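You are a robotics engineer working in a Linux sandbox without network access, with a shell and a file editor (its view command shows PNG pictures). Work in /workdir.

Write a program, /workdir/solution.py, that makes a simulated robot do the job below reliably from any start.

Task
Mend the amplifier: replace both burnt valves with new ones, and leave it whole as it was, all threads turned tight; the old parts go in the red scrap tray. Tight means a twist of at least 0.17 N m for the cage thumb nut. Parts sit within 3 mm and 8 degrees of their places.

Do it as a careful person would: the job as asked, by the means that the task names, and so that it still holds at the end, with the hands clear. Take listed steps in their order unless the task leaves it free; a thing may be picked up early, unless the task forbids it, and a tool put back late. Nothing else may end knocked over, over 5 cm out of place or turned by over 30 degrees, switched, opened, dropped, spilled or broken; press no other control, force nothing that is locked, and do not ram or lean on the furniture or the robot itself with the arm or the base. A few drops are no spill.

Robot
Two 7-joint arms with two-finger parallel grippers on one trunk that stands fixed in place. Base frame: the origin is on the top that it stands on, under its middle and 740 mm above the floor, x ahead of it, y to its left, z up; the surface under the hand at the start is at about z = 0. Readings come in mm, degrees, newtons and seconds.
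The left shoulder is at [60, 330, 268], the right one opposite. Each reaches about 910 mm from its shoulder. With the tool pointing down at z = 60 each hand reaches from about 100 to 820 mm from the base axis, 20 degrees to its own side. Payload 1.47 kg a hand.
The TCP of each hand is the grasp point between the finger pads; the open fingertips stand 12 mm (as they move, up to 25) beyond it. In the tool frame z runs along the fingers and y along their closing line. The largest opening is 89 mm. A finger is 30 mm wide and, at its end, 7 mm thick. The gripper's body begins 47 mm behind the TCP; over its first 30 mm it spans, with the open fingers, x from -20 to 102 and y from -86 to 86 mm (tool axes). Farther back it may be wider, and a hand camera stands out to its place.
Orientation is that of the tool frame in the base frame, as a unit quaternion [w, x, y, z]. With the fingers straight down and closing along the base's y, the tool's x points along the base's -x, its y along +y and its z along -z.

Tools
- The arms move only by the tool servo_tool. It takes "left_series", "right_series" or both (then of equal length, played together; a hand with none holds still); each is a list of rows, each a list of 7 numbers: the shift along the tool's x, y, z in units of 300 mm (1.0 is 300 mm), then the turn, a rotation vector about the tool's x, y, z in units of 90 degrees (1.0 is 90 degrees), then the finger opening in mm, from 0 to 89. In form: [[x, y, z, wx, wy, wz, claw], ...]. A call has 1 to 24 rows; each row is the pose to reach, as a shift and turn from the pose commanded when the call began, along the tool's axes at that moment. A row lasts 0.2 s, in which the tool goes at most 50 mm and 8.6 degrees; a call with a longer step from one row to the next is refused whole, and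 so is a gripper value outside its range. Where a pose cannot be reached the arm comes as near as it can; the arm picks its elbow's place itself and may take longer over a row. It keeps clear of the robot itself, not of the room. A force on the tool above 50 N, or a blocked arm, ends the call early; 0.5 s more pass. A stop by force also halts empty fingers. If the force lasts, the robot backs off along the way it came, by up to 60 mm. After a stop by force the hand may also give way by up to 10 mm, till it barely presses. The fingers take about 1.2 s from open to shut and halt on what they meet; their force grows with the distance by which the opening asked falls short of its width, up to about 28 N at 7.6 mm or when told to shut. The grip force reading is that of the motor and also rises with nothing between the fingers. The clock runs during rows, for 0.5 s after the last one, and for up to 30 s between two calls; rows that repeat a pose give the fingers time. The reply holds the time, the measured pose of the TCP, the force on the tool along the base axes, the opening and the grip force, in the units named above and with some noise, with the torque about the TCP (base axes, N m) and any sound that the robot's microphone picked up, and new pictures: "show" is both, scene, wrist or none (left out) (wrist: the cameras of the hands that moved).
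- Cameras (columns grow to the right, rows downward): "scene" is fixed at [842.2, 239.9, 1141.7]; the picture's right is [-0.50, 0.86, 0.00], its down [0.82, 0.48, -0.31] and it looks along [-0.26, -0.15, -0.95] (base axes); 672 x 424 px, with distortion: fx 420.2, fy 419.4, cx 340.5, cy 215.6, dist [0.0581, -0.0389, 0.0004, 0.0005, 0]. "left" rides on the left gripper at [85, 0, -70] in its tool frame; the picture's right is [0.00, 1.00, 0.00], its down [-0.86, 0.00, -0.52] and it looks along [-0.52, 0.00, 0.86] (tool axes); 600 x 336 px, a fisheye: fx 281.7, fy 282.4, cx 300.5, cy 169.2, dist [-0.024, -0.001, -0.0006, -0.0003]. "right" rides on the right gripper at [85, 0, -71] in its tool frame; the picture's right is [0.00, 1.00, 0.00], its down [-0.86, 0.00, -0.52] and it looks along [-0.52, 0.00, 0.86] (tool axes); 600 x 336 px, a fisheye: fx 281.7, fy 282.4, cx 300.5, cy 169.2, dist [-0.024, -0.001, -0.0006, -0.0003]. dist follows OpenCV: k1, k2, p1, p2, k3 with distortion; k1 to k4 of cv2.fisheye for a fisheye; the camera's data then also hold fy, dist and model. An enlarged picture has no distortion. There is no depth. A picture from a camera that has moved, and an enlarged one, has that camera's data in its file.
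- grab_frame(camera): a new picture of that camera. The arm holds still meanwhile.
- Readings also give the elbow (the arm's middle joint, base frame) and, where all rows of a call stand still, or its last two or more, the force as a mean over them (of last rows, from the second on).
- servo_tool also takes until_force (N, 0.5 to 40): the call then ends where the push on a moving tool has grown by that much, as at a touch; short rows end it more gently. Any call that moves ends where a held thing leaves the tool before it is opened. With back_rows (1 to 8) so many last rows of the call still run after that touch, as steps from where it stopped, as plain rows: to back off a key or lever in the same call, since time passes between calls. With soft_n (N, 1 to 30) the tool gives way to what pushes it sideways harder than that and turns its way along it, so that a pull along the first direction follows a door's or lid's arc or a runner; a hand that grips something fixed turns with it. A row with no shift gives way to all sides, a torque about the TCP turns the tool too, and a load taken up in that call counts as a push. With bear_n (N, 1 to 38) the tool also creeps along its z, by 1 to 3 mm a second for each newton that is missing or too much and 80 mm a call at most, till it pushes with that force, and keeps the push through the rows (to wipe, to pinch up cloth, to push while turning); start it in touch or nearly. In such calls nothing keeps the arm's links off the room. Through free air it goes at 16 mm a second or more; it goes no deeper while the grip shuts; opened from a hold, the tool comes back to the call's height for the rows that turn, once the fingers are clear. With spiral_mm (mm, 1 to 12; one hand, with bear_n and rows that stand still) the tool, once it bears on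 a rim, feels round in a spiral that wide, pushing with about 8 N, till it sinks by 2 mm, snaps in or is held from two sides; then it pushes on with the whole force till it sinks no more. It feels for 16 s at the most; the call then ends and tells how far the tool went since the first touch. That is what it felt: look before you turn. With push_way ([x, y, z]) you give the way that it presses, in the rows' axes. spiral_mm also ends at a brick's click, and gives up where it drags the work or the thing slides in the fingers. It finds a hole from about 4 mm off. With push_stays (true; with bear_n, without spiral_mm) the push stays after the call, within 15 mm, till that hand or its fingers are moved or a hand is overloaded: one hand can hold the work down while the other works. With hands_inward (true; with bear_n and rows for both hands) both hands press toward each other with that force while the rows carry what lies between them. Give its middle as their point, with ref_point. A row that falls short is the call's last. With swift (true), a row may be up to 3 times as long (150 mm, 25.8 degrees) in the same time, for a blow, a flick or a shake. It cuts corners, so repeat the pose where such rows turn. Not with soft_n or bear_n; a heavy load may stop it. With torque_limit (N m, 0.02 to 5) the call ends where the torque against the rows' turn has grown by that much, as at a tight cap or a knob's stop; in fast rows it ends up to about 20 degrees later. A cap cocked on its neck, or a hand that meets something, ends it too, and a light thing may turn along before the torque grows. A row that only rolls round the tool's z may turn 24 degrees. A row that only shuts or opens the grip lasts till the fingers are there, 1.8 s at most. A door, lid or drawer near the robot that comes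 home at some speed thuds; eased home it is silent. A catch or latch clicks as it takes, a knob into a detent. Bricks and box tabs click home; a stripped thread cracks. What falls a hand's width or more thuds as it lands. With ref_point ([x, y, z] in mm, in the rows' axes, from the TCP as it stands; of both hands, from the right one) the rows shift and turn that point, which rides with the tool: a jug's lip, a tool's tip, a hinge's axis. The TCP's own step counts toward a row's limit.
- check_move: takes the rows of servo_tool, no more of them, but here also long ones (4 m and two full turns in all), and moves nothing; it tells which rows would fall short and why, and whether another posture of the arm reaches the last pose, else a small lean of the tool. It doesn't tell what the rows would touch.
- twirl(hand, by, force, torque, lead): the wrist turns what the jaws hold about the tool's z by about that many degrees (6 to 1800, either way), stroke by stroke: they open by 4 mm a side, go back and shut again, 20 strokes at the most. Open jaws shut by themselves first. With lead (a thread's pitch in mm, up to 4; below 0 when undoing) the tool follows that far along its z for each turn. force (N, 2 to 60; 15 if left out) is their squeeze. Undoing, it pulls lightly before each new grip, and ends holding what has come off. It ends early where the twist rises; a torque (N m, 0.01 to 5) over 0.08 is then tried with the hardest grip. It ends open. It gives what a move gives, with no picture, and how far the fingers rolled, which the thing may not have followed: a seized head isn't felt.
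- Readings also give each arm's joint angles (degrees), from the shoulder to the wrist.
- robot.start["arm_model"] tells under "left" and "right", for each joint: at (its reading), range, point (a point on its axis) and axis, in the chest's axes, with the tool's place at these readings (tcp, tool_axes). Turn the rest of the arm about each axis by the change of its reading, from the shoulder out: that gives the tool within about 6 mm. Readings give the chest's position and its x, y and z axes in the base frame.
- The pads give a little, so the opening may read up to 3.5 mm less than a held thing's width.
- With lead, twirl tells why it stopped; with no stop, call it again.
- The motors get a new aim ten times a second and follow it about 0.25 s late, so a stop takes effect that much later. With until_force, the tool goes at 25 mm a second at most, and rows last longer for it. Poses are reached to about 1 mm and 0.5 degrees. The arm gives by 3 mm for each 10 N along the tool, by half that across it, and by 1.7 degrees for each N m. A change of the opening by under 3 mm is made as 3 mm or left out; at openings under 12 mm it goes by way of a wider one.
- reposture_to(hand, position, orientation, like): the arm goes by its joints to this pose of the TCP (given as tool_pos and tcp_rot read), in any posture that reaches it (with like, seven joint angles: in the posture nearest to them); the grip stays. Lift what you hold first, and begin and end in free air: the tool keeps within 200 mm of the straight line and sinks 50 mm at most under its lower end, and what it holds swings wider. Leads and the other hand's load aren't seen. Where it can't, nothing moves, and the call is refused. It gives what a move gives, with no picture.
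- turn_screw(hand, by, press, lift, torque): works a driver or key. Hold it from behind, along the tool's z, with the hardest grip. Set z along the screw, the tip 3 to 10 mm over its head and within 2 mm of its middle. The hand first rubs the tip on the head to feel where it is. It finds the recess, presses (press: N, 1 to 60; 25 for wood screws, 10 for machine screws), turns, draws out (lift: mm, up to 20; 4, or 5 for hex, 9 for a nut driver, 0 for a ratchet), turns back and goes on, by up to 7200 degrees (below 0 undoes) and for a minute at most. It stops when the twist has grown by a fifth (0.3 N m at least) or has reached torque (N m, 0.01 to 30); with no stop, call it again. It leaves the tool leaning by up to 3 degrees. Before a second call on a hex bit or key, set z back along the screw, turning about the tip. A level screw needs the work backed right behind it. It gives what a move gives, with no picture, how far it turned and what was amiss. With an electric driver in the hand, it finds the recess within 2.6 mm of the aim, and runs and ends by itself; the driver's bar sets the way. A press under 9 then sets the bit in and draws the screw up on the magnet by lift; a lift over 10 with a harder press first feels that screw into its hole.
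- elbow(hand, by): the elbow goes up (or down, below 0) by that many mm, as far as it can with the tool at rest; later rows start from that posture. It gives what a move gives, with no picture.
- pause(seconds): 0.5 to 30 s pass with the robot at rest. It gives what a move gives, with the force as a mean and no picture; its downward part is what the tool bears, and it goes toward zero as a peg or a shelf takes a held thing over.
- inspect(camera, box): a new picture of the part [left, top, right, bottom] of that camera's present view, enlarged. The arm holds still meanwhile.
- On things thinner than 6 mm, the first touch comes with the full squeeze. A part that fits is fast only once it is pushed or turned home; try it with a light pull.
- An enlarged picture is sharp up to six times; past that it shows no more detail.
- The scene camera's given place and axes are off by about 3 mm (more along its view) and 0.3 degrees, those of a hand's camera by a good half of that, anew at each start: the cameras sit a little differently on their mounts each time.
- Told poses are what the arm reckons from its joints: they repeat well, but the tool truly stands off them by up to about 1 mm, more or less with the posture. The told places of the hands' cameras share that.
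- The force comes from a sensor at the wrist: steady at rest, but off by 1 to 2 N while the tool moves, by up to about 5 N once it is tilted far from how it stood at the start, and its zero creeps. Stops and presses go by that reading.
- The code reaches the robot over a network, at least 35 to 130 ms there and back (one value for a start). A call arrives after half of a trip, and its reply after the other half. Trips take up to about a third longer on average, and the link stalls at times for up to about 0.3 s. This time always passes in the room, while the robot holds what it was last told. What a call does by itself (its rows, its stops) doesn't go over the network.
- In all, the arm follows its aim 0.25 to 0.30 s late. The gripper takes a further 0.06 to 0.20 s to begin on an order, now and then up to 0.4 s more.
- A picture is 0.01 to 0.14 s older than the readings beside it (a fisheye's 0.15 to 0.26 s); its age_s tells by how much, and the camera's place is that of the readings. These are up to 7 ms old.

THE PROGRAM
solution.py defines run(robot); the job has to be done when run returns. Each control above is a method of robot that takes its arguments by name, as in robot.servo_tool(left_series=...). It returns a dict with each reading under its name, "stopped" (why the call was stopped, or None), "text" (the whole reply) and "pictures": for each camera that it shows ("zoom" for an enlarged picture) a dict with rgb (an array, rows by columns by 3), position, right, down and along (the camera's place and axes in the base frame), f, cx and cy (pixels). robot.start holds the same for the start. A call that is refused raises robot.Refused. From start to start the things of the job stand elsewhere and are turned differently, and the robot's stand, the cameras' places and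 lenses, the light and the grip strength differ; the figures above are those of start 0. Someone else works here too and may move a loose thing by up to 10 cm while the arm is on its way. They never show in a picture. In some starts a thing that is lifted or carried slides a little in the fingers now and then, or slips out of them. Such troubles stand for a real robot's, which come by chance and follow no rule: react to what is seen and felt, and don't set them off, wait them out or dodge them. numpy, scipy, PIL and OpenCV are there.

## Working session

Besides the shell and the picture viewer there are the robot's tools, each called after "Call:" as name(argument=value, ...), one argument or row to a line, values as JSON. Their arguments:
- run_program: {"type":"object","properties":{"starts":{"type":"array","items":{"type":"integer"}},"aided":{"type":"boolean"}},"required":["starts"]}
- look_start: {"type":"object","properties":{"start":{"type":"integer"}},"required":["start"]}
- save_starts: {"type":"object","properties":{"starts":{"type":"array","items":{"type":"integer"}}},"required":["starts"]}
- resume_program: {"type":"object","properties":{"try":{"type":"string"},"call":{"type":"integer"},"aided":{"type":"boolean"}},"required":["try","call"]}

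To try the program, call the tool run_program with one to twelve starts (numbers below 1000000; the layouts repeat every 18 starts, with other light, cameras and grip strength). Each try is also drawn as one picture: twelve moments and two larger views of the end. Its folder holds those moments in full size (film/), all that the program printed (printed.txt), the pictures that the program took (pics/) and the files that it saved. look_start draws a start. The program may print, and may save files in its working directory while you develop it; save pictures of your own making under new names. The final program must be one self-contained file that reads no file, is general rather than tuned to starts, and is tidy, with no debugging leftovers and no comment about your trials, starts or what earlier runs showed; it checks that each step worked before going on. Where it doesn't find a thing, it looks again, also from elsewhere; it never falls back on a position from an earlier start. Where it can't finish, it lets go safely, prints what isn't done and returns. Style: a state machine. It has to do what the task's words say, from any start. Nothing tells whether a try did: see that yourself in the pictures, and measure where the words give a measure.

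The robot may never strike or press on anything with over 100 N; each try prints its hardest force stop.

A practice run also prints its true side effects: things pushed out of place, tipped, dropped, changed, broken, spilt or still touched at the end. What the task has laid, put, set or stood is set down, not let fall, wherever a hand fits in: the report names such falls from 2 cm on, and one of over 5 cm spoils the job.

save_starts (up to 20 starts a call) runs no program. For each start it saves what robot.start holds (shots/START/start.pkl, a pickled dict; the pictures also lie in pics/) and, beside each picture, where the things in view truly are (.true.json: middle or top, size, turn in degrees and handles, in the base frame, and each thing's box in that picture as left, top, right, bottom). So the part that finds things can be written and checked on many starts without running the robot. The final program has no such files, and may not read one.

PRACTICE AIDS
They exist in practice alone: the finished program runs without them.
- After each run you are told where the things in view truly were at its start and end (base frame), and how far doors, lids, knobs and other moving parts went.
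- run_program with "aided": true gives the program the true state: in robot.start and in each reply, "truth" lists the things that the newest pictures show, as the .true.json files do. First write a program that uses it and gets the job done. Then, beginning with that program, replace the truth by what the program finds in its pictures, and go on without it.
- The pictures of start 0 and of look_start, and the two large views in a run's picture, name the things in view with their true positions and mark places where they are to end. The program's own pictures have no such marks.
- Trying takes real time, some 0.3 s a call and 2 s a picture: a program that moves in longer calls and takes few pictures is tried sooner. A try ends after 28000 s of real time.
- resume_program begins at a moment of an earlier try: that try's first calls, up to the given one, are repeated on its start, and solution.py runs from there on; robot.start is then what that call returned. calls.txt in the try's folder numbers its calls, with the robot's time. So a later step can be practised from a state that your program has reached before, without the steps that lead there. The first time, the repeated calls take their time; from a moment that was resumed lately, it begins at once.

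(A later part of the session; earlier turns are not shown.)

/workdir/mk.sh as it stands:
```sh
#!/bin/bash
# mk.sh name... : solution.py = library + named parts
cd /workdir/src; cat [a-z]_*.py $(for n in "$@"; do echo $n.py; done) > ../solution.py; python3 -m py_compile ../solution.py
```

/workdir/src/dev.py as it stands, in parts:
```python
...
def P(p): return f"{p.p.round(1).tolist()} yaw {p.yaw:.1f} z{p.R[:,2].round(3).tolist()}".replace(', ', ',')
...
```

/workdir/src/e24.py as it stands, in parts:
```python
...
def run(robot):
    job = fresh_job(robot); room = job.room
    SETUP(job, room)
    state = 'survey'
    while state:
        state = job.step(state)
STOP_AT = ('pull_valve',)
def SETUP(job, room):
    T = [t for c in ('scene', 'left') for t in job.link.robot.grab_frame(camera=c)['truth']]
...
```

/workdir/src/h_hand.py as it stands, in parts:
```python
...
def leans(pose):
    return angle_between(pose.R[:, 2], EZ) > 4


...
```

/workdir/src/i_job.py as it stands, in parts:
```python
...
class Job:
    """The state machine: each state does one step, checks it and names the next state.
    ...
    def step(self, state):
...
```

```bash
cd /workdir && sed -n 420,800p src/i_job.py
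```

```text
        hand.move(tool.moved(EZ * 122))
        if hand.feel(tool.moved(EZ * 22), 5) or not hand.lower_onto(seat):
            hand.move(tool.moved(EZ * 122), step=15)
            raise Setback("the cage does not go onto its posts")
        hand.let_go("mended", 60, 20)
        return "check_seat"

    def fit_nut(self):
        hand, room, nut = self.left, self.room, self.part
        nut.seat = room.free_seats(nut)[0]
        seat = room.amplifier * nut.seat
        hand.fly(from_above(seat, NUT_GRIP + 48, hand.outward(seat.p) - seat.yaw))
        self.stroke = hand.wind_up(1)
        hand.grip(hand.claw, rest=1)
        hand.see_load()
        fit = fit_outline([hand.camera.close_up(seat(EZ * 6), 14)], stud_outline, seat, [2.5, 2.5, 0, 0, 0, 0])
        if fit.support < 0.4:
            raise Setback("the post is not where it was")
        went_in = hand.lower_onto(Pose(fit.pose.p, turn(EZ, (hand.aim * nut.hold).yaw)))
        rise, held = hand.height_over(seat), nut.hold.inverse()
        if not went_in or rise <= 2 and self.visits["take_nut_edge"] >= 6:
            hand.move(hand.aim.advanced(-30))
            raise Setback("the thumb nut does not find its thread")
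        if rise <= 2:
            return "take_nut_edge"
        nut.rise = rise
        if norm(held.p - EZ * NUT_GRIP) > 2.5 or angle_between(held.R[:, 2], -EZ) > 3.5:
            hand.let_go("started", 45, 8)
            return "choose"
        nut.state, hand.load = "started", None
        return "screw_down"

    def take_nut_edge(self):
        """A nut that slides over its thread is upside down. Takes it anew so that a part of it stands out sideways."""
        hand, nut = self.left, self.part
        pose = flat_pose(*(hand.pose * nut.hold).p[:2], hand.aim.yaw + 180, CAGE_TOP)
        hand.let_go("fitted", 15, 10)
        hand.take(nut, pose, by_the_edge(pose, 4), NUT_WIDTH)
        hand.draw_out(20, 5)
        return "turn_nut_over"

    def turn_nut_over(self):
        """The right hand takes the nut by its faces and rolls half a turn."""
        giver, taker, nut = self.left, self.right, self.part
        giver.fly(TURNOVER * nut.hold.inverse())
        giver.see_load()
        pose, tips = giver.pose * nut.hold, PAD_HALF + nut.hold(EZ * NUT_HEIGHT / 2)[0] + FINGER_GAP
        if tips > 9.5:
            raise Setback("too little of the thumb nut stands out")
        tool = pose * Pose((tips + fingertip(NUT_HEIGHT), 0, NUT_HEIGHT / 2), axes_from(-EX, EY))
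        taker.fly(tool.advanced(-45), NUT_HEIGHT + 14)
        taker.take_over(nut, pose, tool, NUT_HEIGHT)
        taker.play(taker.rolls(taker.aim, math.copysign(180, sum(taker.roll_room())), taker.claw))
        nut.hold *= Pose(EZ * NUT_HEIGHT, turn(EX, 180))
        self.purpose = "turn_over"
        return "take_nut_back"

    def take_nut_back(self):
        giver, taker, nut = self.right, self.left, self.part
        giver.fly(TURNOVER * nut.hold.inverse())
        pose, reach = giver.pose * nut.hold, nut.hold.p[2] - fingertip(NUT_HEIGHT) - FINGER_GAP
        taker.fly(by_the_edge(pose, reach).advanced(-45), NUT_WIDTH + 14)
        seen = taker.sight(nut, pose, [3, 4, 0, 0, 0, 0])
        giver.check_load()
        if seen is None:
            raise Setback("the thumb nut is not seen in the right hand")
        aside = (seen.p - pose.p) @ pose.R[:, 1] * pose.R[:, 1]
        taker.take_over(nut, seen, by_the_edge(pose.moved(aside), reach), NUT_WIDTH)
        giver.go_home()
        return "choose"

    def tighten_nut(self):
        self.grasp_nut(1)
        return "screw_down"

    def screw_down(self):
        """Runs the nut down in quick strokes until it is snug, then tightens it slowly."""
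        hand, nut = self.left, self.part
        for _ in range(12):
            idle_twist = hand.torque[2]
            if abs(hand.grip(NUT_SHUT) - NUT_WIDTH) > 3:
                nut.state, nut.pose = "missing", self.room.where(nut)
                raise Setback("the fingers have lost the thumb nut")
            start, to_go = hand.aim, hand.pose.p[2] - (CAGE_TOP + NUT_GRIP + 0.5)
            lead = float(np.clip(to_go, 0, PITCH * self.stroke / 360))
            snug = hand.play(hand.rolls(start, self.stroke, NUT_SHUT, lead), swift=True, torque_limit=SNUG)
            twist = snug and hand.wrench(idle_twist)
            if twist:
                nut.state, nut.rise = "mended", 0.0
                print(f"A thumb nut is turned tight with {twist:.2f} N m.")
                hand.grip(NUT_GAPE)
                hand.move(hand.aim.advanced(-45))
                return "check_seat"
            turned = (start.yaw - hand.aim.yaw + 5) % 360 - 5
            nut.rise = max(0.0, nut.rise - PITCH * turned / 360)
            end = start * Pose(EZ * lead * turned / self.stroke, turn(EZ, turned))
            hand.play([(hand.aim, NUT_GAPE), (end, NUT_GAPE)] + hand.rolls(end, -turned, NUT_GAPE))
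        nut.state = "fitted"
        raise Setback("the thumb nut does not get tight")

    # ---- burnt valves

    def pull_valve(self):
        hand, room, valve = self.left, self.room, self.part
        pose = room.where(valve)
        side = hand.easiest(pose.p, (pose.yaw + 90, pose.yaw - 90))[0] - pose.yaw
        self.right.go_home()
        hand.fly(from_above(pose, VALVE_GRIP + 75, side), 44)
        fit = fit_outline([hand.camera.close_up(room.amplifier(EZ * DECK), 130)], amplifier_outline(False),
                          room.amplifier, [2, 2, 0, 0, 0, 1], room.boxes_above(TRANSFORMER_TOP + 5), fine=0.8)
        if fit.support < 0.35 or norm(fit.pose.p - room.amplifier.p) > 2.5 + valve.misses:
            self.measured = False
            raise Setback("the amplifier is not where it was")
        hand.take(valve, pose, from_above(pose, VALVE_GRIP, side), GLASS_WIDTH)
        hand.draw_out(27, 3)
        hand.move(hand.aim.advanced(-105), step=30)
        return "choose"

    def see_tray(self):
        """Looks at the tray anew, and returns that view."""
        room = self.room
        view = self.left.look(room.tray(EZ * 15), 150, 300, None, 12)
        near = seek_outline([view], tray_outline, room.tray, 24, 4, 2.0)
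        fit = fit_outline([view], tray_outline, near, [4, 4, 0, 0, 0, 2], fine=1.0)
        if fit.support * fit.seen < 0.4:
            raise Setback("the tray is not where it was")
        room.tray = fit.pose
        return view

    def scrap(self):
        hand, room = self.left, self.room
        hand.see_load()
        self.see_tray()
        options, others = [], [other.box(other.pose) for other in room.burnt if other.state == "scrapped"]
        for x, y, yaw in itertools.product(range(-50, 51, 10), range(-70, 71, 10), range(0, 360, 15)):
            spine = flat_pose(x, y, yaw)(np.outer((-14, 0, 25, 50), EX))
            to_walls = np.min((71, 96) - np.abs(spine[:, :2]))
            spare = min(to_walls, distance_to(others, room.tray(spine) + EZ * 18).min()) - 16
            if spare > 6:
                place = room.tray * flat_pose(x, y, yaw)
                inward = wrap(place.yaw + 180 - hand.outward(place.p))
                options.append((max(inward / 40, -inward / 12) - min(spare, 24) / 5, *place.p[:2], place.yaw))
        hand.lay_down(options, TRAY_FLOOR, "scrapped")
        return "check_tray"

    def check_tray(self):
        """Counts the valves in the tray and notes how they lie."""
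        room, view, poses = self.room, self.see_tray(), []
        for merit, near in Plan([view], room.tray.p, 120, 3.0).locate(base_pattern(TRAY_FLOOR), [0], 5, 28):
            if merit > 0.1 and room.in_tray(near.p) and len(poses) < len(room.burnt):
                pose = fit_loose_valve([view], near.p + EZ * TRAY_FLOOR, [])
                if pose and all(norm(pose.p - other.p) > 22 for other in poses):
                    poses.append(pose)
        for valve in room.burnt:
            if valve.state == "scrapped":
                valve.state, valve.pose = ("scrapped", poses.pop()) if poses else ("missing", valve.pose)
        return "choose"

    # ---- new valves, and valves that lie

    def fetch_standing(self):
        room, valve = self.room, self.part
        hand = self.nearest(valve.pose.p)[0]
        hand.other.go_home()
        hand.fly(from_above(valve.pose, VALVE_GRIP + 55, hand.outward(valve.pose.p) - valve.pose.yaw), 60)
        pose = hand.circle(valve.pose, room.boxes(valve), [3, 3, 0, 3, 3, 0])
        if pose is None:
            valve.state = "missing"
            return "choose"
        tool, self.socket = hand.top_grip(valve, pose)
        self.purpose = "plug" if self.socket else "set_aside"
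        hand.fly(tool.advanced(-55), GLASS_WIDTH + 14)
        hand.take(valve, pose, tool, GLASS_WIDTH)
        hand.draw_out(24, 5)
        hand.move(hand.aim.moved(EZ * 60), step=30)
        return "choose"

    def fetch_lying(self):
        """Decides how to get at a valve: take it as it is wanted, roll it clear first, or move it to open table."""
        valve, hands = self.part, self.nearest(self.part.pose.p)
        ways = [(self.left, FIRM, "scrap") if valve in self.room.burnt else (hands[0], PASSING, "hand_over")]
        ways += [(hand, uses, "set_aside") for uses in (FIRM, ("pinch",)) for hand in hands]
        for self.hand, uses, self.purpose in ways:
            self.grip = self.hand.lying_grip(valve, valve.pose, uses, WIDE_GAPE)
            self.stroke = not self.grip and valve.rolls < 4 and self.hand.rolling_stroke(valve, uses)
            if self.stroke:
                return "roll_away"
            self.grip = self.grip or self.hand.lying_grip(valve, valve.pose, uses, NARROW_GAPE)
            if self.grip:
                return "pick_up"
        raise Setback(f"the {valve.name} lies where no hand can take it")

    def hover(self, tool, claw):
        """Goes to that pose by a lying valve and returns how the valve has shifted, or None if it is gone."""
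        hand, valve = self.hand, self.part
        hand.other.go_home()
        hand.fly(tool, 55)
        pose = hand.sight(valve, valve.pose, [0, 3, 3, 4, 0, 0])
        if pose is None:
            valve.state = "missing"
            return None
        hand.grip(claw)
        shift, valve.pose = pose * valve.pose.inverse(), pose
        return shift

    def pick_up(self):
        hand, valve, (tool, width, gape) = self.hand, self.part, self.grip
        shift = self.hover(tool.advanced(-60), gape)
        if shift:
            hand.take(valve, valve.pose, shift * tool, width - 0.4)
            hand.move(hand.aim.advanced(-40), step=10)
        return "choose"

    def roll_away(self):
        """Rolls a valve off what it lies against, under the fingertips."""
        hand, valve, (tool, way) = self.hand, self.part, self.stroke
        valve.rolls += 1
        shift = self.hover(tool.moved(EZ * 50), 12)
        if shift is None:
            return "choose"
        tool = shift * tool
        hand.line_up(tool.moved(EZ * 8))
        if not hand.feel(tool.moved(-EZ * 4), 2):
            raise Setback(f"the fingertips do not meet the {valve.name}")
        hand.go(hand.aim.moved(way * 2 * ROLL), step=4, rest=2, bear_n=3)
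        hand.move(hand.aim.moved(EZ * 8), step=2)
        hand.move(hand.aim.moved(EZ * 40))
        valve.pose = valve.pose.moved(way * ROLL)
        return "find_again"

    def set_aside(self):
        """Lays a valve on open table, where the hand that is to have it can take it well."""
        hand, room, valve = self.hand, self.room, self.part
        taker, uses = (self.left, FIRM) if valve in room.burnt else (hand, PASSING)

        @functools.cache
        def suits(x, y, yaw):
            poses = [flat_pose(x, y, yaw) * resting_valve(-2, 0).moved(EY * roll) for roll in (-12, 12)]
            return all(taker.lying_grip(valve, pose, uses, WIDE_GAPE) for pose in poses)

        here, cells, options = hand.pose * valve.hold, room.floor_cells[::3, ::3].reshape(-1, 3), []
        floor_room = room.floor_room()
        cells = np.array([cell for cell in cells[floor_room(cells) > 30]
                          if taker.span(cell) < min(660, taker.other.span(cell) - 30) and hand.span(cell) < 680])
        for yaw in range(0, 360, 20) if len(cells) else ():
            spares = floor_room(cells[:, None] + np.outer((-14, 20, 54), level(yaw))).min(1)
            options += [(norm(cell - here.p) / 100 - min(spare, 75) / 10 + max(0, 380 - hand.span(cell)) / 40
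                         + abs(wrap(yaw + 180 - taker.outward(cell))) / 90, *cell[:2], yaw)
                        for cell, spare in zip(cells, spares) if spare > 34]
        hand.other.go_home()
        hand.go_home()
        hand.lay_down(options, 0, "loose", suits)
        return "find_again"

    def hand_over(self):
        """One hand holds the valve up by its base; the other finds its stripe and takes it by the top."""
        giver, taker, valve = self.hand, self.hand.other, self.part
        rolled = rolled_for(valve.hold)
        giver.fly(HANDOVERS[giver.side] * rolled * valve.hold.inverse())
        giver.see_load()
        pose = giver.pose * valve.hold
        taker.fly(from_above(pose * rolled.inverse(), VALVE_GRIP + 55, 0), 60)
        pose = taker.circle(pose, [], [3, 3, 3, 3, 3, 0])
        giver.check_load()
        if pose is None:
            raise Setback("the valve's stripe is not seen")
        tool, self.socket = taker.top_grip(valve, pose)
        taker.fly(tool.advanced(-55), GLASS_WIDTH + 14)
        taker.take_over(valve, pose, tool, GLASS_WIDTH)
        self.purpose = "plug" if self.socket else "set_aside"
        giver.go_home()
        return "choose"

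    def plug(self):
        hand, room, valve = self.hand, self.room, self.part
        seat = room.amplifier * self.socket
        hand.other.go_home()
        hand.fly((seat * valve.hold.inverse()).moved(EZ * 125))
        hand.see_load()
        tool = seat * valve.hold.inverse()
        hand.move(tool.moved(EZ * 125))
        hand.move(tool.moved(EZ * 70), step=20, rest=2)
        rim = seat.moved(EZ * (SOCKET_TOP - SEATED_HEIGHT))
        fit = fit_outline([hand.camera.close_up(rim.p, 28)], socket_outline, rim, [5, 5, 0, 0, 0, 2], fine=0.3)
        if fit.support < 0.5:
            hand.move(tool.moved(EZ * 125))
            raise Setback("the socket is not where it was")
        seat = seat.moved(fit.pose.p - rim.p)
        self.measured &= norm(fit.pose.p - rim.p) < 2
        snaps, idle_twist = self.link.snaps, hand.torque[2]
        if hand.lower_onto(seat) and self.link.snaps == snaps:
            hand.push_down(27, tool.p[2] - 1, idle_twist)
        home = self.link.snaps > snaps
        if not home and hand.height_over(seat) > 5.5:
            hand.draw_out(20, 4)
            hand.move(tool.moved(EZ * 125), step=20)
            self.purpose = "set_aside"
            raise Setback("the new valve does not go into its socket")
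        valve.seat = self.socket
        hand.let_go("mended" if home else "started", 75, 12)
        return "check_seat" if home else "choose"

    def press_valve(self):
        """Presses a valve that has not snapped in on its top, with shut fingertips, and feels how high it ends."""
        hand, valve, snaps = self.left, self.part, self.link.snaps
        self.hand = hand
        seat = self.room.amplifier * valve.seat
        side = hand.easiest(seat.p, (seat.yaw, seat.yaw + 180))[0] - seat.yaw
        tool = from_above(seat, VALVE_TOP + fingertip(SHUT), side)
        self.right.go_home()
        pose = hand.see_seated(valve, seat)
        if pose is None:
            valve.state, valve.pose = "missing", seat
            return "choose"
        if leans(pose):
            self.reopen(valve.seat, pose)
            return "choose"
        hand.fly(tool.moved(EZ * 45), 44)
        hand.grip(SHUT)
        hand.line_up(tool.moved(EZ * 18))
        hand.feel(tool.moved(-EZ * 4), 3, 2.5)
        hand.push_down(40, tool.p[2] - 3)
        rise = hand.pose.p[2] - tool.p[2]
        hand.go(tool.moved(EZ * 15), step=5)
        hand.grip(44)
        hand.move(tool.moved(EZ * 45))
        if self.link.snaps == snaps and abs(rise) > 2:
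            valve.state, valve.pose = "missing", seat
            raise Setback("the new valve does not go home")
        valve.state = "mended"
        return "check_seat"

    # ---- setbacks, and the end

    def recover(self):
        """Draws back, and doubts more with each setback on the same part."""
        part, self.measured = self.part, False
        if part:
            part.misses += 1
            if part.state in ("loose", "stray", "standing"):
                part.state = "missing"
            elif part.state == "held" and part.kind != "cage" and part.misses % 3 == 0:
                self.purpose = "set_aside"
        for hand in self.hands:
            hand.withdraw()
        return "choose" if self.left.load is self.room.cage and part.misses % 2 else "survey"

    def give_up(self):
        for self.hand in self.hands:
            self.hand.withdraw()
            self.part = self.hand.load
            if self.part and self.part.kind == "valve":
                self.set_aside()
            elif self.part:
                self.park()
        return "finish"

    def lower_loads(self):
        """Lets a load that finds no place straight down onto whatever is beneath it."""
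        for hand in self.hands:
            if hand.load and hand.feel(hand.aim.moved(-EZ * hand.aim.p[2]), 3):
                hand.let_go("loose", 60)
        return "finish"

    def finish(self):
        for hand in self.hands:
            hand.try_flight(hand.home, 89)
        return "report"

    def report(self):
        undone = [f"{part.name} ({part.state})" for part in self.room.parts if part.state not in ("mended", "scrapped")]
        print("Not done: " + ", ".join(undone) if undone else "The amplifier is mended.")
        return None


def run(robot):
    job, state = Job(robot), "survey"
    while state:
        state = job.step(state)
```

```bash
cd /workdir && cat src/dev.py
```

```text
# ---- development only
import time, pickle, os, json, sys, glob, io, traceback
_call = Link.call
def note(*a):
    with open('trace.txt', 'a') as f: print(*a, file=f)
def _traced(self, control, **k):
    t = time.time()
    r = _call(self, control, **k)
    self.n = getattr(self, 'n', 0) + 1
    hs = [h for h in HANDS if h + '_series' in k or k.get('hand') == h]
    s = f"#{self.n} t={self.latest['time_s']:.1f} ({time.time()-t:.0f}r) {control[:5]}"
    for h in hs:
        L = self.latest
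        s += f" {h[0]}[{len(k.get(h+'_series',[]))}] {L[h+'_tool_pos']} F{L[h+'_wrist_force']} T{L[h+'_wrist_torque']} op {L[h+'_opening']}/{L[h+'_grip_force']} j{[round(L[h+'_joint angles'][i]) for i in (0,1,2,6)]}".replace(', ', ',')
    s += ''.join(f' {a}={b}' for a, b in k.items() if a in ('until_force', 'bear_n', 'spiral_mm', 'torque_limit'))
    ex = [l[:260] for l in r['text'].split('\n') if l and not l.startswith(('left_', 'right_', 'chest', 'time_s', 'left joints', 'right joints', 'truth'))]
    if control in ('inspect', 'grab_frame'):
        key = 'zoom' if control == 'inspect' else k['camera']
        s += ' ' + k['camera']; ex = []
        pickle.dump({'pic': r['pictures'][key], 'camera': k['camera'], 'error': {h: a.camera.error for h, a in JOB[0].scene.arms.items()},
                     'state': {a: b for a, b in self.latest.items() if a not in ('pictures', 'arm_model')}}, open(f'p{self.n:03d}.pkl', 'wb'))
    note(s, *[e.replace('the force on the tool changed by as much as was asked; the commanded pose now lies on the row\'s line, as far along as the tool got', 'FORCE') for e in ex])
    return r
Link.call = _traced
JOB = []
def P(p): return f"{p.p.round(1).tolist()} yaw {p.yaw:.1f} z{p.R[:,2].round(3).tolist()}".replace(', ', ',')
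_fit = fit_outline
def fit_outline(views, outline, pose, slack, *a, **k):
    f = _fit(views, outline, pose, slack, *a, **k)
    who = sys._getframe(1).f_code.co_name
    if who not in ('fit_loose_valve', '<genexpr>'):
        note(f"     fit {who} {outline.__name__} sup {f.support:.2f} seen {f.seen:.2f} moved {(f.pose.p-pose.p).round(1).tolist()} {pose.gap(f.pose)[1]:.1f}deg -> {P(f.pose)}")
    return f
def _logged(name, show):
    inner = globals()[name]
    def outer(*a, **k):
        r = inner(*a, **k); note('     ', name, show(r)); return r
    globals()[name] = outer
_logged('mount_error', lambda r: None if r is None else r.round(2))
_logged('stripe_turned', lambda r: f"{P(r[0])} clarity {r[1]:.2f}")
_logged('fit_loose_valve', lambda r: '0.00 None' if r is None else f"1.00 {P(r)}")
_logged('looks_burnt', str)
_likely = Room.likely_places
def _likely2(self, *a):
    r = _likely(self, *a); note('      likely', a[0], [p.p.round().astype(int).tolist() for p in r[:8]]); return r
Room.likely_places = _likely2
class _Pick(pickle.Pickler):
    def persistent_id(self, o): return 'robot' if o is JOB[0].link.robot else None
    def reducer_override(self, o):
        if isinstance(o, type) and o.__name__ in ('Job', 'Link', 'Room', 'Hand', 'Part', 'Pose', 'Camera', 'View', 'Kinematics'):
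            return eval, (f"__import__('builtins').LIB['{o.__name__}']",)
        return NotImplemented
def load_job(path, robot):
    import builtins; builtins.LIB = globals()
    class U(pickle.Unpickler):
        def persistent_load(self, i): return robot
    return U(open(path, 'rb')).load()
_step = Job.step
def _stepped(self, state):
    JOB[:] = [self]
    if state not in ('choose', 'use_load'):
        n = getattr(self.link, 'n', 0)
        for v in [self.scene.lens, self.left.camera.lens, self.right.camera.lens]: v.blurred = {}
        type(self.link.robot).__name__ == 'R' or _Pick(open(f'ck_{n:03d}_{state}.pkl', 'wb')).dump((self, state))
        note(f'== {state} (call {n}) real {time.time()-T0:.0f}s', [p.state for p in self.room.parts])
        tr = [(t['name'][:9], t.get('centre'), t['yaw'], t.get('tilt')) for t in self.link.latest.get('truth', []) if t['name'] in ('new valve', 'cage thumb nut', 'valve cage', 'burnt valve', 'valve block')]
        if tr: note('     truth', str(tr).replace('.0', '').replace(', ', ','))
    if state in STOP_AT and getattr(self.link, 'n', 0) > N0[0]: print('stopping at', state); return None
    k = sum(self.setbacks.values())
    nxt = _step(self, state)
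    if sum(self.setbacks.values()) > k:
        note('!! SETBACK', state)
        if sum(self.setbacks.values()) - N0[1] >= MAX_SETBACKS: return None
    return nxt
Job.step = _stepped
T0 = time.time(); STOP_AT = (); RESUME = None; MAX_SETBACKS = 1; N0 = [0, 0]
_run = run
def run(robot):
    if not RESUME:
        pickle.dump(dict(robot.start), open('start.pkl', 'wb'))
        job, state = Job(robot), 'survey'
        while state:
            state = job.step(state); state = globals().get('HOOK', lambda j, s: s)(job, state)
        return
    job, state = load_job(glob.glob('/workdir/runs/' + RESUME + '*')[0], robot)
    job.link.snaps = 0; job.link.latest.update(robot.start); N0[:] = job.link.n, sum(job.setbacks.values()); JOB[:] = [job]
    state = globals().get('FIX', lambda j, s: s)(job, state)
    while state:
        state = job.step(state); state = globals().get('HOOK', lambda j, s: s)(job, state)
```

```bash
cd /workdir && python3 - <<'E'
s=open('src/e24.py').read()
s=s.replace("STOP_AT = ('pull_valve',)\n","""STOP_AT = ('undo_nut', 'lift_cage')
def _pv(self):
    if not leans(self.room.cage.pose): print('cage stands', P(self.room.cage.pose)); return None
    self.part = self.room.cage; return 'fetch_part'
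Job.pull_valve = _pv
""")
open('src/e24.py','w').write(s)
E
./mk.sh dev e24; grep -n "def see_loose_cage" -A32 src/h_hand.py; grep -n "def fit_cage_shape" -B32 -A75 src/f_things.py
```

```text
319:    def see_loose_cage(self, views, middle):
320-        """The cage's pose from these views and from slanting ones across its corners; or None."""
321-        cage, reds = self.room.cage, self.room.red_boxes()
322-        screens = self.room.boxes(cage)
323-        pose, merit = fit_cage_shape(views, middle, screens, reds)
324-        if merit < 0.4:
325-            return None
326-        middle, corner = pose(CAGE_MIDDLE), heading(pose.R[:, np.abs(pose.R[2]).argmin()]) + 45
327-        sides = sorted(wrap(corner + quarter - self.outward(middle)) for quarter in range(0, 360, 90))
328-        slanting = [self.try_look(middle, 130, 300, self.outward(middle) + side, 36) for side in sides]
329-        views = views + [view for view in slanting if view]
330-        return fit_loose_cage(views, fit_cage_shape(views, middle, screens, reds)[0], cage.pose, screens)
331-
332-    def see_seated(self, part, seat):
333-        """The pose of a part that sits on that seat or a little above it, from close views; or None."""
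334-        outline, middle, radius = LOOKS[part.kind]
335-        views, raised = self.look_round(seat(EZ * (middle + 5)), radius + 15, 200), seat.moved(EZ * 5)
336-        if not views:
337-            return None
338-        if part.kind != "valve":
339-            fit = fit_outline(views, outline, raised, [2, 2, 7, 0, 0, 0])
340-            return fit.pose if fit.support > 0.45 else None
341-        screens, merits = self.room.boxes_above(seat.p[2] + 15, part), {}
342-        for way, lean in [(0, 0)] + [(way, 10) for way in range(0, 360, 45)]:
343-            guess = raised * Pose(-EZ * VALVE_TOP, turn(level(way), lean)).advanced(VALVE_TOP)
344-            fit = fit_outline(views, outline, guess, [2.5, 2.5, 7, 4, 4, 0], screens)
345-            merits[fit.support - lean / 100] = fit.pose
346-        return merits[max(merits)] if max(merits) > 0.45 else None
347-
348-    def circle(self, pose, screens, slack):
349-        """Looks at a valve from over its top at three rolls; returns its pose, x toward its stripe, or None."""
350-        back, forth = self.roll_room()
351-        way, views = math.copysign(120, back + forth), []
130-    return pose if max(brass) > 0.6 else None
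131-
132-
133-def stud_outline(eye):
134-    """The stud's frame is that of a nut that sits on it."""
135-    top = STUD_TOP - CAGE_TOP
136-    sides = lathe_edges([(0, 3), (top - 1.5, 3), (top, 2)], eye, 0, 0.6)
137-    return np.vstack([round_edge(EZ * top, 2, 0, 24), sides[(sides[:, 2] > 1) & (sides[:, 2] < top - 0.1)]])
138-
139-
140-def post_outline(eye):
141-    """The stud with the pillar under it, which shows while the cage is off."""
142-    pillar = lathe_edges([(-70, 4.6), (-4, 4.6)], eye, 0, 3.0)
143-    return np.vstack([stud_outline(eye), pillar[np.abs(pillar[:, 5]) > 0.5]])
144-
145-
146-def cage_outline(eye):
147-    holes = [round_edge(vec(x, 0, CAGE_HEIGHT), 3.7, 0, 24) for x in both(POST_X)]
148-    return np.vstack(holes + [oblong_edge(-84, 84, -26, 26, CAGE_HEIGHT, 0, 3)])
149-
150-
151-def cage_edges(eye):
152-    """All edges of the cage that show, however it lies."""
153-    rows, offset = [], (eye - CAGE_MIDDLE) / CAGE_HALF
154-    for k, a, b in itertools.product(range(3), (-1, 1), (-1, 1)):
155-        along, first, second = np.roll(np.eye(3), -k, 0) * [[1], [a], [b]]
156-        if max(offset @ first, offset @ second) > 1:
157-            ends = [CAGE_MIDDLE + (first + second + way * along) * CAGE_HALF for way in (-1, 1)]
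158-            rows.append(straight_edge(*ends, first + second, 0, int(CAGE_HALF[k] / 2)))
159-    return np.vstack(rows)
160-
161-
162:def fit_cage_shape(views, near, screens, reds):
163-    """The pose in which the cage's bulk covers the most red and the least else, near that point, and its merit.
164-
165-    screens may hide it; in front of reds, which are red themselves, it does not show."""
166-    maps, random = [], np.random.default_rng(0)
167-    corners = CAGE_HALF * np.array(list(itertools.product((-1, 1), repeat=3)))
168-    for view in views:
169-        red = tint_of(view.colours(3.0, near), "red") > 0.3
170-        worth = np.where(red, 1.0, -0.3 - 0.7 * view.mask(screens)) * view.mask(reds)
171-        maps.append(cv2.resize(worth.astype(np.float32), None, fx=0.2, fy=0.2, interpolation=cv2.INTER_AREA))
172-
173-    def merit(pose):
174-        points, covered, area = pose(corners), 0.0, 0.0
175-        for view, worth in zip(views, maps):
176-            hull = cv2.convexHull(np.clip(3.2 * view.project(points) - 6, -30000, 30000).astype(np.int32))
177-            covered += np.vdot(cv2.fillConvexPoly(np.zeros_like(worth), hull, 1.0, shift=4), worth)
178-            area += 15000 * (0.2 * view.scale(near)) ** 2
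179-        return covered / area + min(0, points[:, 2].min()) / 100
180-
181-    poses = [Pose(near + lift * EZ, turn(EZ, yaw) @ turn(axis, 90))
182-             for yaw in range(0, 180, 15) for axis in (EX, EY, EZ) for lift in (0, 40)]
183-    for count, tries, shift, twist in ((72, 25, 25, 5), (12, 100, 10, 8), (4, 200, 4, 4), (2, 200, 1.5, 1.5)):
184-        ranked = []
185-        for pose in poses[:count]:
186-            best = merit(pose), pose
187-            for step in random.standard_normal((tries, 6)) * random.random((tries, 1)):
188-                trial = Pose(best[1].p + shift * step[:3], from_rotvec(twist * step[3:]) @ best[1].R)
189-                best = max(best, (merit(trial), trial), key=lambda pair: pair[0])
190-            ranked.append(best)
191-        merits, poses = zip(*sorted(ranked, key=lambda pair: -pair[0]))
192-    return poses[0] * Pose(-CAGE_MIDDLE, np.eye(3)), merits[0]
193-
194-
195-def levelled(pose):
196-    """The cage's pose laid flat on the table, if it is nearly so; or None."""
197-    up = pose.R[:, np.abs(pose.R[2]).argmax()]
198-    up = up * np.sign(up[2])
199-    R = from_rotvec(np.degrees(np.cross(up, EZ))) @ pose.R
200-    middle = vec(*pose(CAGE_MIDDLE)[:2], np.abs(R[2]) @ CAGE_HALF)
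201-    flat = angle_between(up, EZ) < 6 and norm(middle - pose(CAGE_MIDDLE)) < 7
202-    return Pose(middle - R @ CAGE_MIDDLE, R) if flat else None
203-
204-
205-def top_roughness(views, pose, screens):
206-    """How much the brightness varies over the cage's top: little if that is its plain top, much if it is its mouth."""
207-    grid, figures = pose(spots(np.arange(-56, 57, 4), np.arange(-20, 21, 4), CAGE_HEIGHT)), []
208-    for view in views:
209-        uv, seen = view.sees(grid, screens)
210-        if unit(view.pose.p - grid.mean(0)) @ pose.R[:, 2] > 0.25 and seen.mean() > 0.3:
211-            shades = np.where(seen, sample(view.softened(1.0), uv)[:, 1], np.nan).reshape(-1, 11)
212-            figures.append(np.nanmean(np.abs(np.diff(shades, axis=0))))
213-    return max(figures, default=0.045)
214-
215-
216-def fit_loose_cage(views, pose, before, screens):
217-    """Refines a pose of the cage's bulk, with the right face for its top and its x as before; or returns None."""
218-    flat = levelled(pose)
219-    pose, slack = flat or pose, [4, 4, 0, 0, 0, 3] if flat else [4, 4, 4, 3, 3, 3]
220-    fit = fit_outline(views, cage_edges, pose, slack, screens, Pose(pose(CAGE_MIDDLE), np.eye(3)), fine=0.8)
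221-    if fit.support < 0.4:
222-        return None
223-    flipped = fit.pose * Pose(2 * CAGE_MIDDLE, turn(EX, 180))
224-    pose = min(fit.pose, flipped, key=lambda pose: top_roughness(views, pose, screens))
225-    return pose if pose.R[:, 0] @ before.R[:, 0] >= 0 else pose * flat_pose(0, 0, 180)
226-
227-
228-def block_outline(eye):
229-    return np.vstack([oblong_edge(-75, 75, -35, 35, BLOCK_HEIGHT, -1, 4)]
230-                     + [round_edge(vec(x, 0, BLOCK_HEIGHT), 10.5, 1, 16) for x in both(HOLE_X)])
231-
232-
233-def tray_outline(eye):
234-    return oblong_edge(-75, 75, -100, 100, 30, 0, 10)
235-
236-
237-# A valve's frame lies in its middle, z toward its top, x toward its stripe.
```

```bash
cd /workdir && cat runs/052_start174/trace.txt | tail -40 | cut -c1-220; cat mocks_out.txt
```

```text
#15 t=256.3 (4r) servo r[8] [419.4,-381.0,359.5] F[0.0,0.1,0.4] T[-0.01,-0.01,-0.01] op 88.8/0.1 j[11,-23,-15,-2]
#16 t=259.8 (6r) servo l[14] [312.7,-120.8,242.6] F[-0.3,0.1,0.3] T[-0.02,-0.04,0.01] op 88.8/0.0 j[-54,-28,102,52]
#17 t=262.8 (6r) repos l[0] [314.2,-121.2,242.6] F[0.1,0.1,0.3] T[-0.02,0.0,0.01] op 88.8/0.1 j[58,9,3,73]
#18 t=262.8 (1r) inspe left
#19 t=265.6 (5r) servo l[10] [349.5,-97.8,242.9] F[-0.1,0.3,0.1] T[-0.04,-0.02,0.0] op 88.8/0.0 j[45,9,12,-71]
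#20 t=265.6 (1r) inspe left
      shape 1.21 mid [ 370. -127.   27.] [377.3,-81.8,27.3] yaw -9.6 z[-0.166,-0.986,-0.011] 0s
#21 t=269.2 (6r) servo l[13] [369.5,-36.5,199.1] F[0.0,0.1,0.2] T[-0.01,0.01,0.01] op 88.8/0.2 j[47,4,3,141]
#22 t=269.2 (1r) inspe left
#23 t=272.7 (6r) servo l[14] [295.5,-179.0,198.8] F[-0.1,0.2,0.3] T[-0.02,-0.02,0.0] op 88.8/0.0 j[47,20,21,-74]
#24 t=272.7 (1r) inspe left
#25 t=274.8 (4r) servo l[7] [422.4,-201.3,199.3] F[-0.1,0.4,0.6] T[-0.06,-0.02,0.01] op 88.8/0.1 j[54,37,3,2]
#26 t=274.8 (1r) inspe left
#27 t=276.9 (4r) servo l[7] [443.3,-75.1,199.2] F[-0.2,0.0,0.2] T[0.0,-0.04,0.01] op 88.8/0.1 j[57,18,-12,79]
#28 t=276.9 (1r) inspe left
      shape 0.86 mid [ 369. -127.   25.] [360.8,-172.7,24.9] yaw 170.2 z[0.169,0.986,-0.0] 1s
     fit fit_loose_cage cage_edges sup 0.47 seen 0.96 moved [1.5, -3.2, -0.0] 0.3deg -> [362.3,-175.8,26.0] yaw 170.5 z[0.165,0.986,0.0]
      roughness 0.031 z [0.16 0.99 0.  ]
      roughness 0.143 z [-0.16 -0.99 -0.  ]
      cage (array([ 369.9, -130.2,   26. ]), '[362.3,-175.8,26.0] yaw 170.5 z[0.165,0.986,0.0]')
== measure (call 28) real 683s ['loose', 'loose', 'loose', 'fitted', 'fitted', 'missing', 'missing']
     truth [('valve cag',[368,-128,26],171,90),('new valve',[590,-282,15],-99,92),('new valve',[591,-75,15],91,92),('cage thum',[661,342,6],137,0),('cage thum',[459,379,6],99,0),('burnt val',[526,115,84],82,0),('burnt va
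#29 t=280.3 (6r) servo l[9] [537.9,214.3,214.0] F[-0.3,0.1,0.3] T[-0.01,-0.04,0.01] op 88.8/0.0 j[27,5,-14,-91]
#30 t=280.3 (1r) inspe left
#31 t=283.3 (5r) servo l[11] [537.1,207.2,214.2] F[-0.1,0.1,0.1] T[-0.01,-0.01,0.0] op 88.8/0.0 j[31,5,-18,89]
#32 t=283.3 (1r) inspe left
#33 t=284.8 (2r) servo l[4] [521.0,142.8,237.0] F[-0.1,0.1,0.5] T[-0.02,-0.01,0.01] op 88.8/0.0 j[35,5,-14,97]
#34 t=284.8 (1r) inspe left
     fit mount_error post_outline sup 0.98 seen 0.96 moved [0.2, 1.1, -0.9] 0.0deg -> [538.5,205.8,141.6] yaw 82.0 z[-0.0,-0.0,1.0]
     fit mount_error post_outline sup 0.96 seen 1.00 moved [-0.5, -0.4, -0.8] 0.0deg -> [538.8,211.3,141.7] yaw 82.0 z[-0.0,0.0,1.0]
     fit mount_error post_outline sup 0.75 seen 1.00 moved [0.5, 0.2, 5.0] 0.0deg -> [538.8,211.9,147.5] yaw 82.0 z[-0.0,0.0,1.0]
      mount_error [-2.71  0.54 -0.88]
     fit measure post_outline sup 0.90 seen 0.99 moved [-0.3, 0.2, 0.0] 0.0deg -> [538.6,208.5,142.5] yaw 82.0 z[-0.0,0.0,1.0]
#35 t=288.1 (5r) servo l[5] [480.8,65.0,246.4] F[-0.2,0.2,0.3] T[-0.03,-0.01,0.01] op 88.8/0.0 j[38,5,-6,48]
#36 t=288.1 (1r) inspe left
#37 t=290.2 (4r) servo l[7] [507.3,113.1,246.1] F[-0.3,0.1,0.2] T[-0.01,-0.05,0.0] op 88.8/0.0 j[30,4,-4,-49]
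#38 t=290.2 (2r) inspe left
     fit measure post_outline sup 0.78 seen 1.00 moved [0.4, -0.6, 0.0] 0.0deg -> [519.5,73.8,142.5] yaw 82.0 z[-0.0,0.0,1.0]
== pull_valve (call 38) real 714s ['loose', 'loose', 'loose', 'fitted', 'fitted', 'missing', 'missing']
     truth [('valve cag',[368,-128,26],171,90),('new valve',[590,-282,15],-99,92),('new valve',[591,-75,15],91,92),('cage thum',[661,342,6],137,0),('cage thum',[459,379,6],99,0),('burnt val',[526,115,84],82,0),('burnt va
```

```bash
cd /workdir && python3 - <<'E'
s=open('src/e24.py').read()
s=s.replace("    state = 'survey'\n","    job.step('survey'); state = 'measure'\n")
open('src/e24.py','w').write(s)
E
./mk.sh dev e24; sleep 150; cat mocks_out.txt
```

```text
screw_down: the thumb nut does not get tight
[('mended', array([524., 143.,  84.]), array([-0.,  0.,  1.])), ('mended', array([526., 195.,  84.]), array([-0.,  0.,  1.]))] [ 622. -132.    0.] 96.00000000000001
0 FAIL sim 495s calls 215+1 cpu 6s roll_away fetch_part[434, 414] fetch_part[674, 246] screw_down []
screw_down: the thumb nut does not get tight
[('mended', array([629., 155.,  84.]), array([-0.,  0.,  1.])), ('mended', array([601., 111.,  84.]), array([-0.,  0.,  1.]))] [ 616. -192.    0.] 88.0
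1 FAIL sim 499s calls 227+0 cpu 6s roll_away fetch_part[506, 246] fetch_part[434, 282] screw_down []
screw_down: the thumb nut does not get tight
[('mended', array([567.,  62.,  84.]), array([-0.,  0.,  1.])), ('mended', array([557., 112.,  84.]), array([0., 0., 1.]))] [ 574. -276.    0.] 80.0
2 FAIL sim 477s calls 209+0 cpu 6s roll_away fetch_part[422, 30] fetch_part[386, 186] screw_down []
screw_down: the thumb nut does not get tight
[('mended', array([479.,  81.,  84.]), array([0., 0., 1.])), ('mended', array([499.,  33.,  84.]), array([-0., -0.,  1.]))] [ 610. -240.    0.] 84.0
3 FAIL sim 478s calls 207+0 cpu 6s roll_away fetch_part[614, 174] fetch_part[386, -54] screw_down []
screw_down: the thumb nut does not get tight
[('mended', array([493.,  13.,  84.]), array([-0.,  0.,  1.])), ('mended', array([497.,  65.,  84.]), array([-0., -0.,  1.]))] [ 622. -282.    0.] 88.0
4 FAIL sim 478s calls 206+0 cpu 6s roll_away fetch_part[302, 246] fetch_part[650, 234] screw_down []
screw_down: the thumb nut does not get tight
[('mended', array([575.,  92.,  84.]), array([-0., -0.,  1.])), ('mended', array([553.,  44.,  84.]), array([-0.,  0.,  1.]))] [ 580. -228.    0.] 88.0
5 FAIL sim 488s calls 213+0 cpu 7s roll_away fetch_part[422, 138] fetch_part[434, 282] screw_down []
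screw_down: the thumb nut does not get tight
[('mended', array([575.,  90.,  84.]), array([0., 0., 1.])), ('mended', array([583.,  38.,  84.]), array([0., 0., 1.]))] [ 598. -264.    0.] 88.0
6 FAIL sim 458s calls 201+0 cpu 7s fetch_part[434, 6] fetch_part[422, 162] screw_down []
screw_down: the thumb nut does not get tight
[('mended', array([555.,  65.,  84.]), array([-0.,  0.,  1.])), ('mended', array([519., 101.,  84.]), array([-0.,  0.,  1.]))] [ 622. -216.    0.] 124.0
7 FAIL sim 491s calls 226+0 cpu 6s roll_away fetch_part[410, -42] fetch_part[638, 198] screw_down []
screw_down: the thumb nut does not get tight
[('mended', array([456., 122.,  84.]), array([-0.,  0.,  1.])), ('mended', array([456.,  70.,  84.]), array([-0.,  0.,  1.]))] [ 538. -258.    0.] 96.00000000000001
8 FAIL sim 465s calls 201+1 cpu 7s fetch_part[326, 330] fetch_part[602, 186] screw_down []
screw_down: the thumb nut does not get tight
[('mended', array([522., 150.,  84.]), array([ 0., -0.,  1.])), ('mended', array([508., 100.,  84.]), array([-0.,  0.,  1.]))] [ 640. -228.    0.] 100.0
9 FAIL sim 483s calls 207+2 cpu 7s roll_away fetch_part[362, -162] fetch_part[446, 354] screw_down []
screw_down: the thumb nut does not get tight
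[('mended', array([487.,  55.,  84.]), array([-0.,  0.,  1.])), ('mended', array([507., 103.,  84.]), array([-0.,  0.,  1.]))] [ 598. -246.    0.] 80.0
10 FAIL sim 492s calls 217+0 cpu 6s roll_away fetch_part[350, -162] fetch_part[386, 162] screw_down []
screw_down: the thumb nut does not get tight
[('mended', array([468., 106.,  84.]), array([-0., -0.,  1.])), ('mended', array([470.,  54.,  84.]), array([-0., -0.,  1.]))] [ 544. -228.    0.] 76.0
11 FAIL sim 454s calls 190+1 cpu 7s fetch_part[638, 198] fetch_part[422, 330] screw_down []
screw_down: the thumb nut does not get tight
[('mended', array([525., 114.,  84.]), array([-0.,  0.,  1.])), ('mended', array([533., 166.,  84.]), array([-0.,  0.,  1.]))] [ 622. -180.    0.] 88.0
12 FAIL sim 503s calls 215+1 cpu 7s roll_away fetch_part[338, -150] fetch_part[446, 378] screw_down []
screw_down: the thumb nut does not get tight
[('mended', array([560.,  42.,  84.]), array([-0., -0.,  1.])), ('mended', array([562.,  94.,  84.]), array([-0.,  0.,  1.]))] [ 598. -240.    0.] 88.0
13 FAIL sim 521s calls 236+0 cpu 8s roll_away set_aside fetch_part[410, 42] fetch_part[422, 198] screw_down []
A thumb nut is turned tight with 0.30 N m.
screw_down: the thumb nut does not get tight
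[('mended', array([604.,   0.,  84.]), array([-0.,  0.,  1.])), ('mended', array([618.,  50.,  84.]), array([-0.,  0.,  1.]))] [ 622. -312.    0.] 88.0
14 FAIL sim 590s calls 273+0 cpu 8s roll_away roll_away fetch_part[446, 54] fetch_part[434, -102] fetch_part[506, 186] screw_down []
screw_down: the thumb nut does not get tight
[('mended', array([649., 119.,  84.]), array([-0., -0.,  1.])), ('mended', array([645.,  67.,  84.]), array([-0.,  0.,  1.]))] [ 592. -270.    0.] 96.00000000000001
15 FAIL sim 491s calls 236+0 cpu 7s fetch_part[482, 90] fetch_part[518, 222] screw_down []
screw_down: the thumb nut does not get tight
[('mended', array([601.,  38.,  84.]), array([-0.,  0.,  1.])), ('mended', array([581.,  86.,  84.]), array([-0.,  0.,  1.]))] [ 574. -234.    0.] 88.0
16 FAIL sim 553s calls 260+1 cpu 9s roll_away roll_away set_aside fetch_part[434, 18] fetch_part[374, 162] screw_down []
screw_down: the thumb nut does not get tight
[('mended', array([652., 140.,  84.]), array([-0.,  0.,  1.])), ('mended', array([650., 192.,  84.]), array([-0.,  0.,  1.]))] [ 634. -132.    0.] 88.0
17 FAIL sim 523s calls 240+3 cpu 7s roll_away roll_away fetch_part[494, 138] fetch_part[506, 294] screw_down []
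screw_down: the thumb nut does not get tight
[('mended', array([524., 143.,  84.]), array([-0., -0.,  1.])), ('mended', array([526., 195.,  84.]), array([-0., -0.,  1.]))] [ 622. -132.    0.] 96.00000000000001
18 FAIL sim 488s calls 207+1 cpu 7s fetch_part[686, 234] fetch_part[506, 426] screw_down []
screw_down: the thumb nut does not get tight
[('mended', array([629., 156.,  84.]), array([-0.,  0.,  1.])), ('mended', array([601., 112.,  84.]), array([-0.,  0.,  1.]))] [ 616. -192.    0.] 92.0
19 FAIL sim 501s calls 227+0 cpu 7s roll_away fetch_part[506, 246] fetch_part[434, 282] screw_down []
screw_down: the thumb nut does not get tight
[('mended', array([567.,  62.,  84.]), array([-0.,  0.,  1.])), ('mended', array([557., 112.,  84.]), array([-0., -0.,  1.]))] [ 574. -276.    0.] 80.0
20 FAIL sim 481s calls 209+0 cpu 7s roll_away fetch_part[422, 30] fetch_part[386, 186] screw_down []
screw_down: the thumb nut does not get tight
[('mended', array([479.,  81.,  84.]), array([0., 0., 1.])), ('mended', array([499.,  33.,  84.]), array([-0.,  0.,  1.]))] [ 610. -246.    0.] 88.0
21 FAIL sim 461s calls 199+1 cpu 6s fetch_part[626, 162] fetch_part[374, -30] screw_down []
screw_down: the thumb nut does not get tight
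[('mended', array([493.,  13.,  84.]), array([-0.,  0.,  1.])), ('mended', array([497.,  65.,  84.]), array([0., 0., 1.]))] [ 622. -294.    0.] 88.0
22 FAIL sim 476s calls 206+0 cpu 6s roll_away fetch_part[302, 246] fetch_part[650, 222] screw_down []
screw_down: the thumb nut does not get tight
[('mended', array([575.,  92.,  84.]), array([0., 0., 1.])), ('mended', array([553.,  44.,  84.]), array([-0.,  0.,  1.]))] [ 574. -234.    0.] 88.0
23 FAIL sim 480s calls 213+0 cpu 7s roll_away fetch_part[422, 138] fetch_part[434, 282] screw_down []
screw_down: the thumb nut does not get tight
[('mended', array([575.,  90.,  84.]), array([0., 0., 1.])), ('mended', array([583.,  38.,  84.]), array([0., 0., 1.]))] [ 598. -258.    0.] 88.0
24 FAIL sim 456s calls 199+0 cpu 6s fetch_part[434, 6] fetch_part[422, 162] screw_down []
screw_down: the thumb nut does not get tight
[('mended', array([555.,  65.,  84.]), array([-0., -0.,  1.])), ('mended', array([519., 101.,  84.]), array([-0., -0.,  1.]))] [ 616. -216.    0.] 128.0
25 FAIL sim 494s calls 224+0 cpu 6s roll_away fetch_part[614, 222] fetch_part[422, 6] screw_down []
screw_down: the thumb nut does not get tight
[('mended', array([456., 122.,  84.]), array([0., 0., 1.])), ('mended', array([456.,  70.,  84.]), array([-0., -0.,  1.]))] [ 544. -258.    0.] 100.0
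26 FAIL sim 468s calls 203+1 cpu 7s fetch_part[314, 330] fetch_part[614, 102] screw_down []
screw_down: the thumb nut does not get tight
[('mended', array([522., 150.,  84.]), array([0., 0., 1.])), ('mended', array([508., 100.,  84.]), array([-0.,  0.,  1.]))] [ 640. -222.    0.] 104.0
27 FAIL sim 470s calls 198+1 cpu 7s fetch_part[374, -126] fetch_part[446, 354] screw_down []
screw_down: the thumb nut does not get tight
[('mended', array([487.,  55.,  84.]), array([-0., -0.,  1.])), ('mended', array([507., 103.,  84.]), array([-0.,  0.,  1.]))] [ 592. -246.    0.] 84.0
28 FAIL sim 494s calls 220+0 cpu 6s roll_away fetch_part[386, 222] fetch_part[338, -150] screw_down []
screw_down: the thumb nut does not get tight
[('mended', array([468., 106.,  84.]), array([0., 0., 1.])), ('mended', array([470.,  54.,  84.]), array([0., 0., 1.]))] [ 550. -228.    0.] 76.0
29 FAIL sim 451s calls 190+0 cpu 7s fetch_part[350, 330] fetch_part[614, 138] screw_down []
screw_down: the thumb nut does not get tight
[('mended', array([525., 114.,  84.]), array([0., 0., 1.])), ('mended', array([533., 166.,  84.]), array([ 0., -0.,  1.]))] [ 622. -186.    0.] 88.0
30 FAIL sim 519s calls 229+0 cpu 8s roll_away set_aside fetch_part[350, -150] fetch_part[458, 378] screw_down []
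screw_down: the thumb nut does not get tight
[('mended', array([560.,  43.,  84.]), array([-0.,  0.,  1.])), ('mended', array([562.,  95.,  84.]), array([-0.,  0.,  1.]))] [ 598. -246.    0.] 84.0
31 FAIL sim 527s calls 236+1 cpu 8s roll_away set_aside fetch_part[410, 42] fetch_part[422, 198] screw_down []
A thumb nut is turned tight with 0.30 N m.
screw_down: the thumb nut does not get tight
[('mended', array([604.,   0.,  84.]), array([-0.,  0.,  1.])), ('mended', array([618.,  50.,  84.]), array([-0.,  0.,  1.]))] [ 628. -312.    0.] 88.0
32 FAIL sim 600s calls 272+2 cpu 8s roll_away roll_away fetch_part[470, 66] fetch_part[434, -90] fetch_part[470, 210] screw_down []
screw_down: the thumb nut does not get tight
[('mended', array([649., 119.,  84.]), array([0., 0., 1.])), ('mended', array([645.,  67.,  84.]), array([-0.,  0.,  1.]))] [ 592. -270.    0.] 100.0
33 FAIL sim 500s calls 241+3 cpu 7s fetch_part[482, 90] fetch_part[518, 222] screw_down []
screw_down: the thumb nut does not get tight
[('mended', array([601.,  38.,  84.]), array([-0.,  0.,  1.])), ('mended', array([581.,  86.,  84.]), array([-0.,  0.,  1.]))] [ 580. -234.    0.] 88.0
34 FAIL sim 516s calls 246+0 cpu 7s roll_away roll_away fetch_part[434, 6] fetch_part[386, 150] screw_down []
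screw_down: the thumb nut does not get tight
[('mended', array([652., 140.,  84.]), array([-0., -0.,  1.])), ('mended', array([650., 192.,  84.]), array([-0., -0.,  1.]))] [ 628. -138.    0.] 84.0
35 FAIL sim 543s calls 247+1 cpu 8s roll_away roll_away roll_away fetch_part[494, 150] fetch_part[458, 306] screw_down []
ok: 0
13 FAIL sim 521s calls 236+0 cpu 8s roll_away set_aside fetch_part[410, 42] fetch_part[422
16 FAIL sim 553s calls 260+1 cpu 9s roll_away roll_away set_aside fetch_part[434, 18] fetc
30 FAIL sim 519s calls 229+0 cpu 8s roll_away set_aside fetch_part[350, -150] fetch_part[4
31 FAIL sim 527s calls 236+1 cpu 8s roll_away set_aside fetch_part[410, 42] fetch_part[422
```

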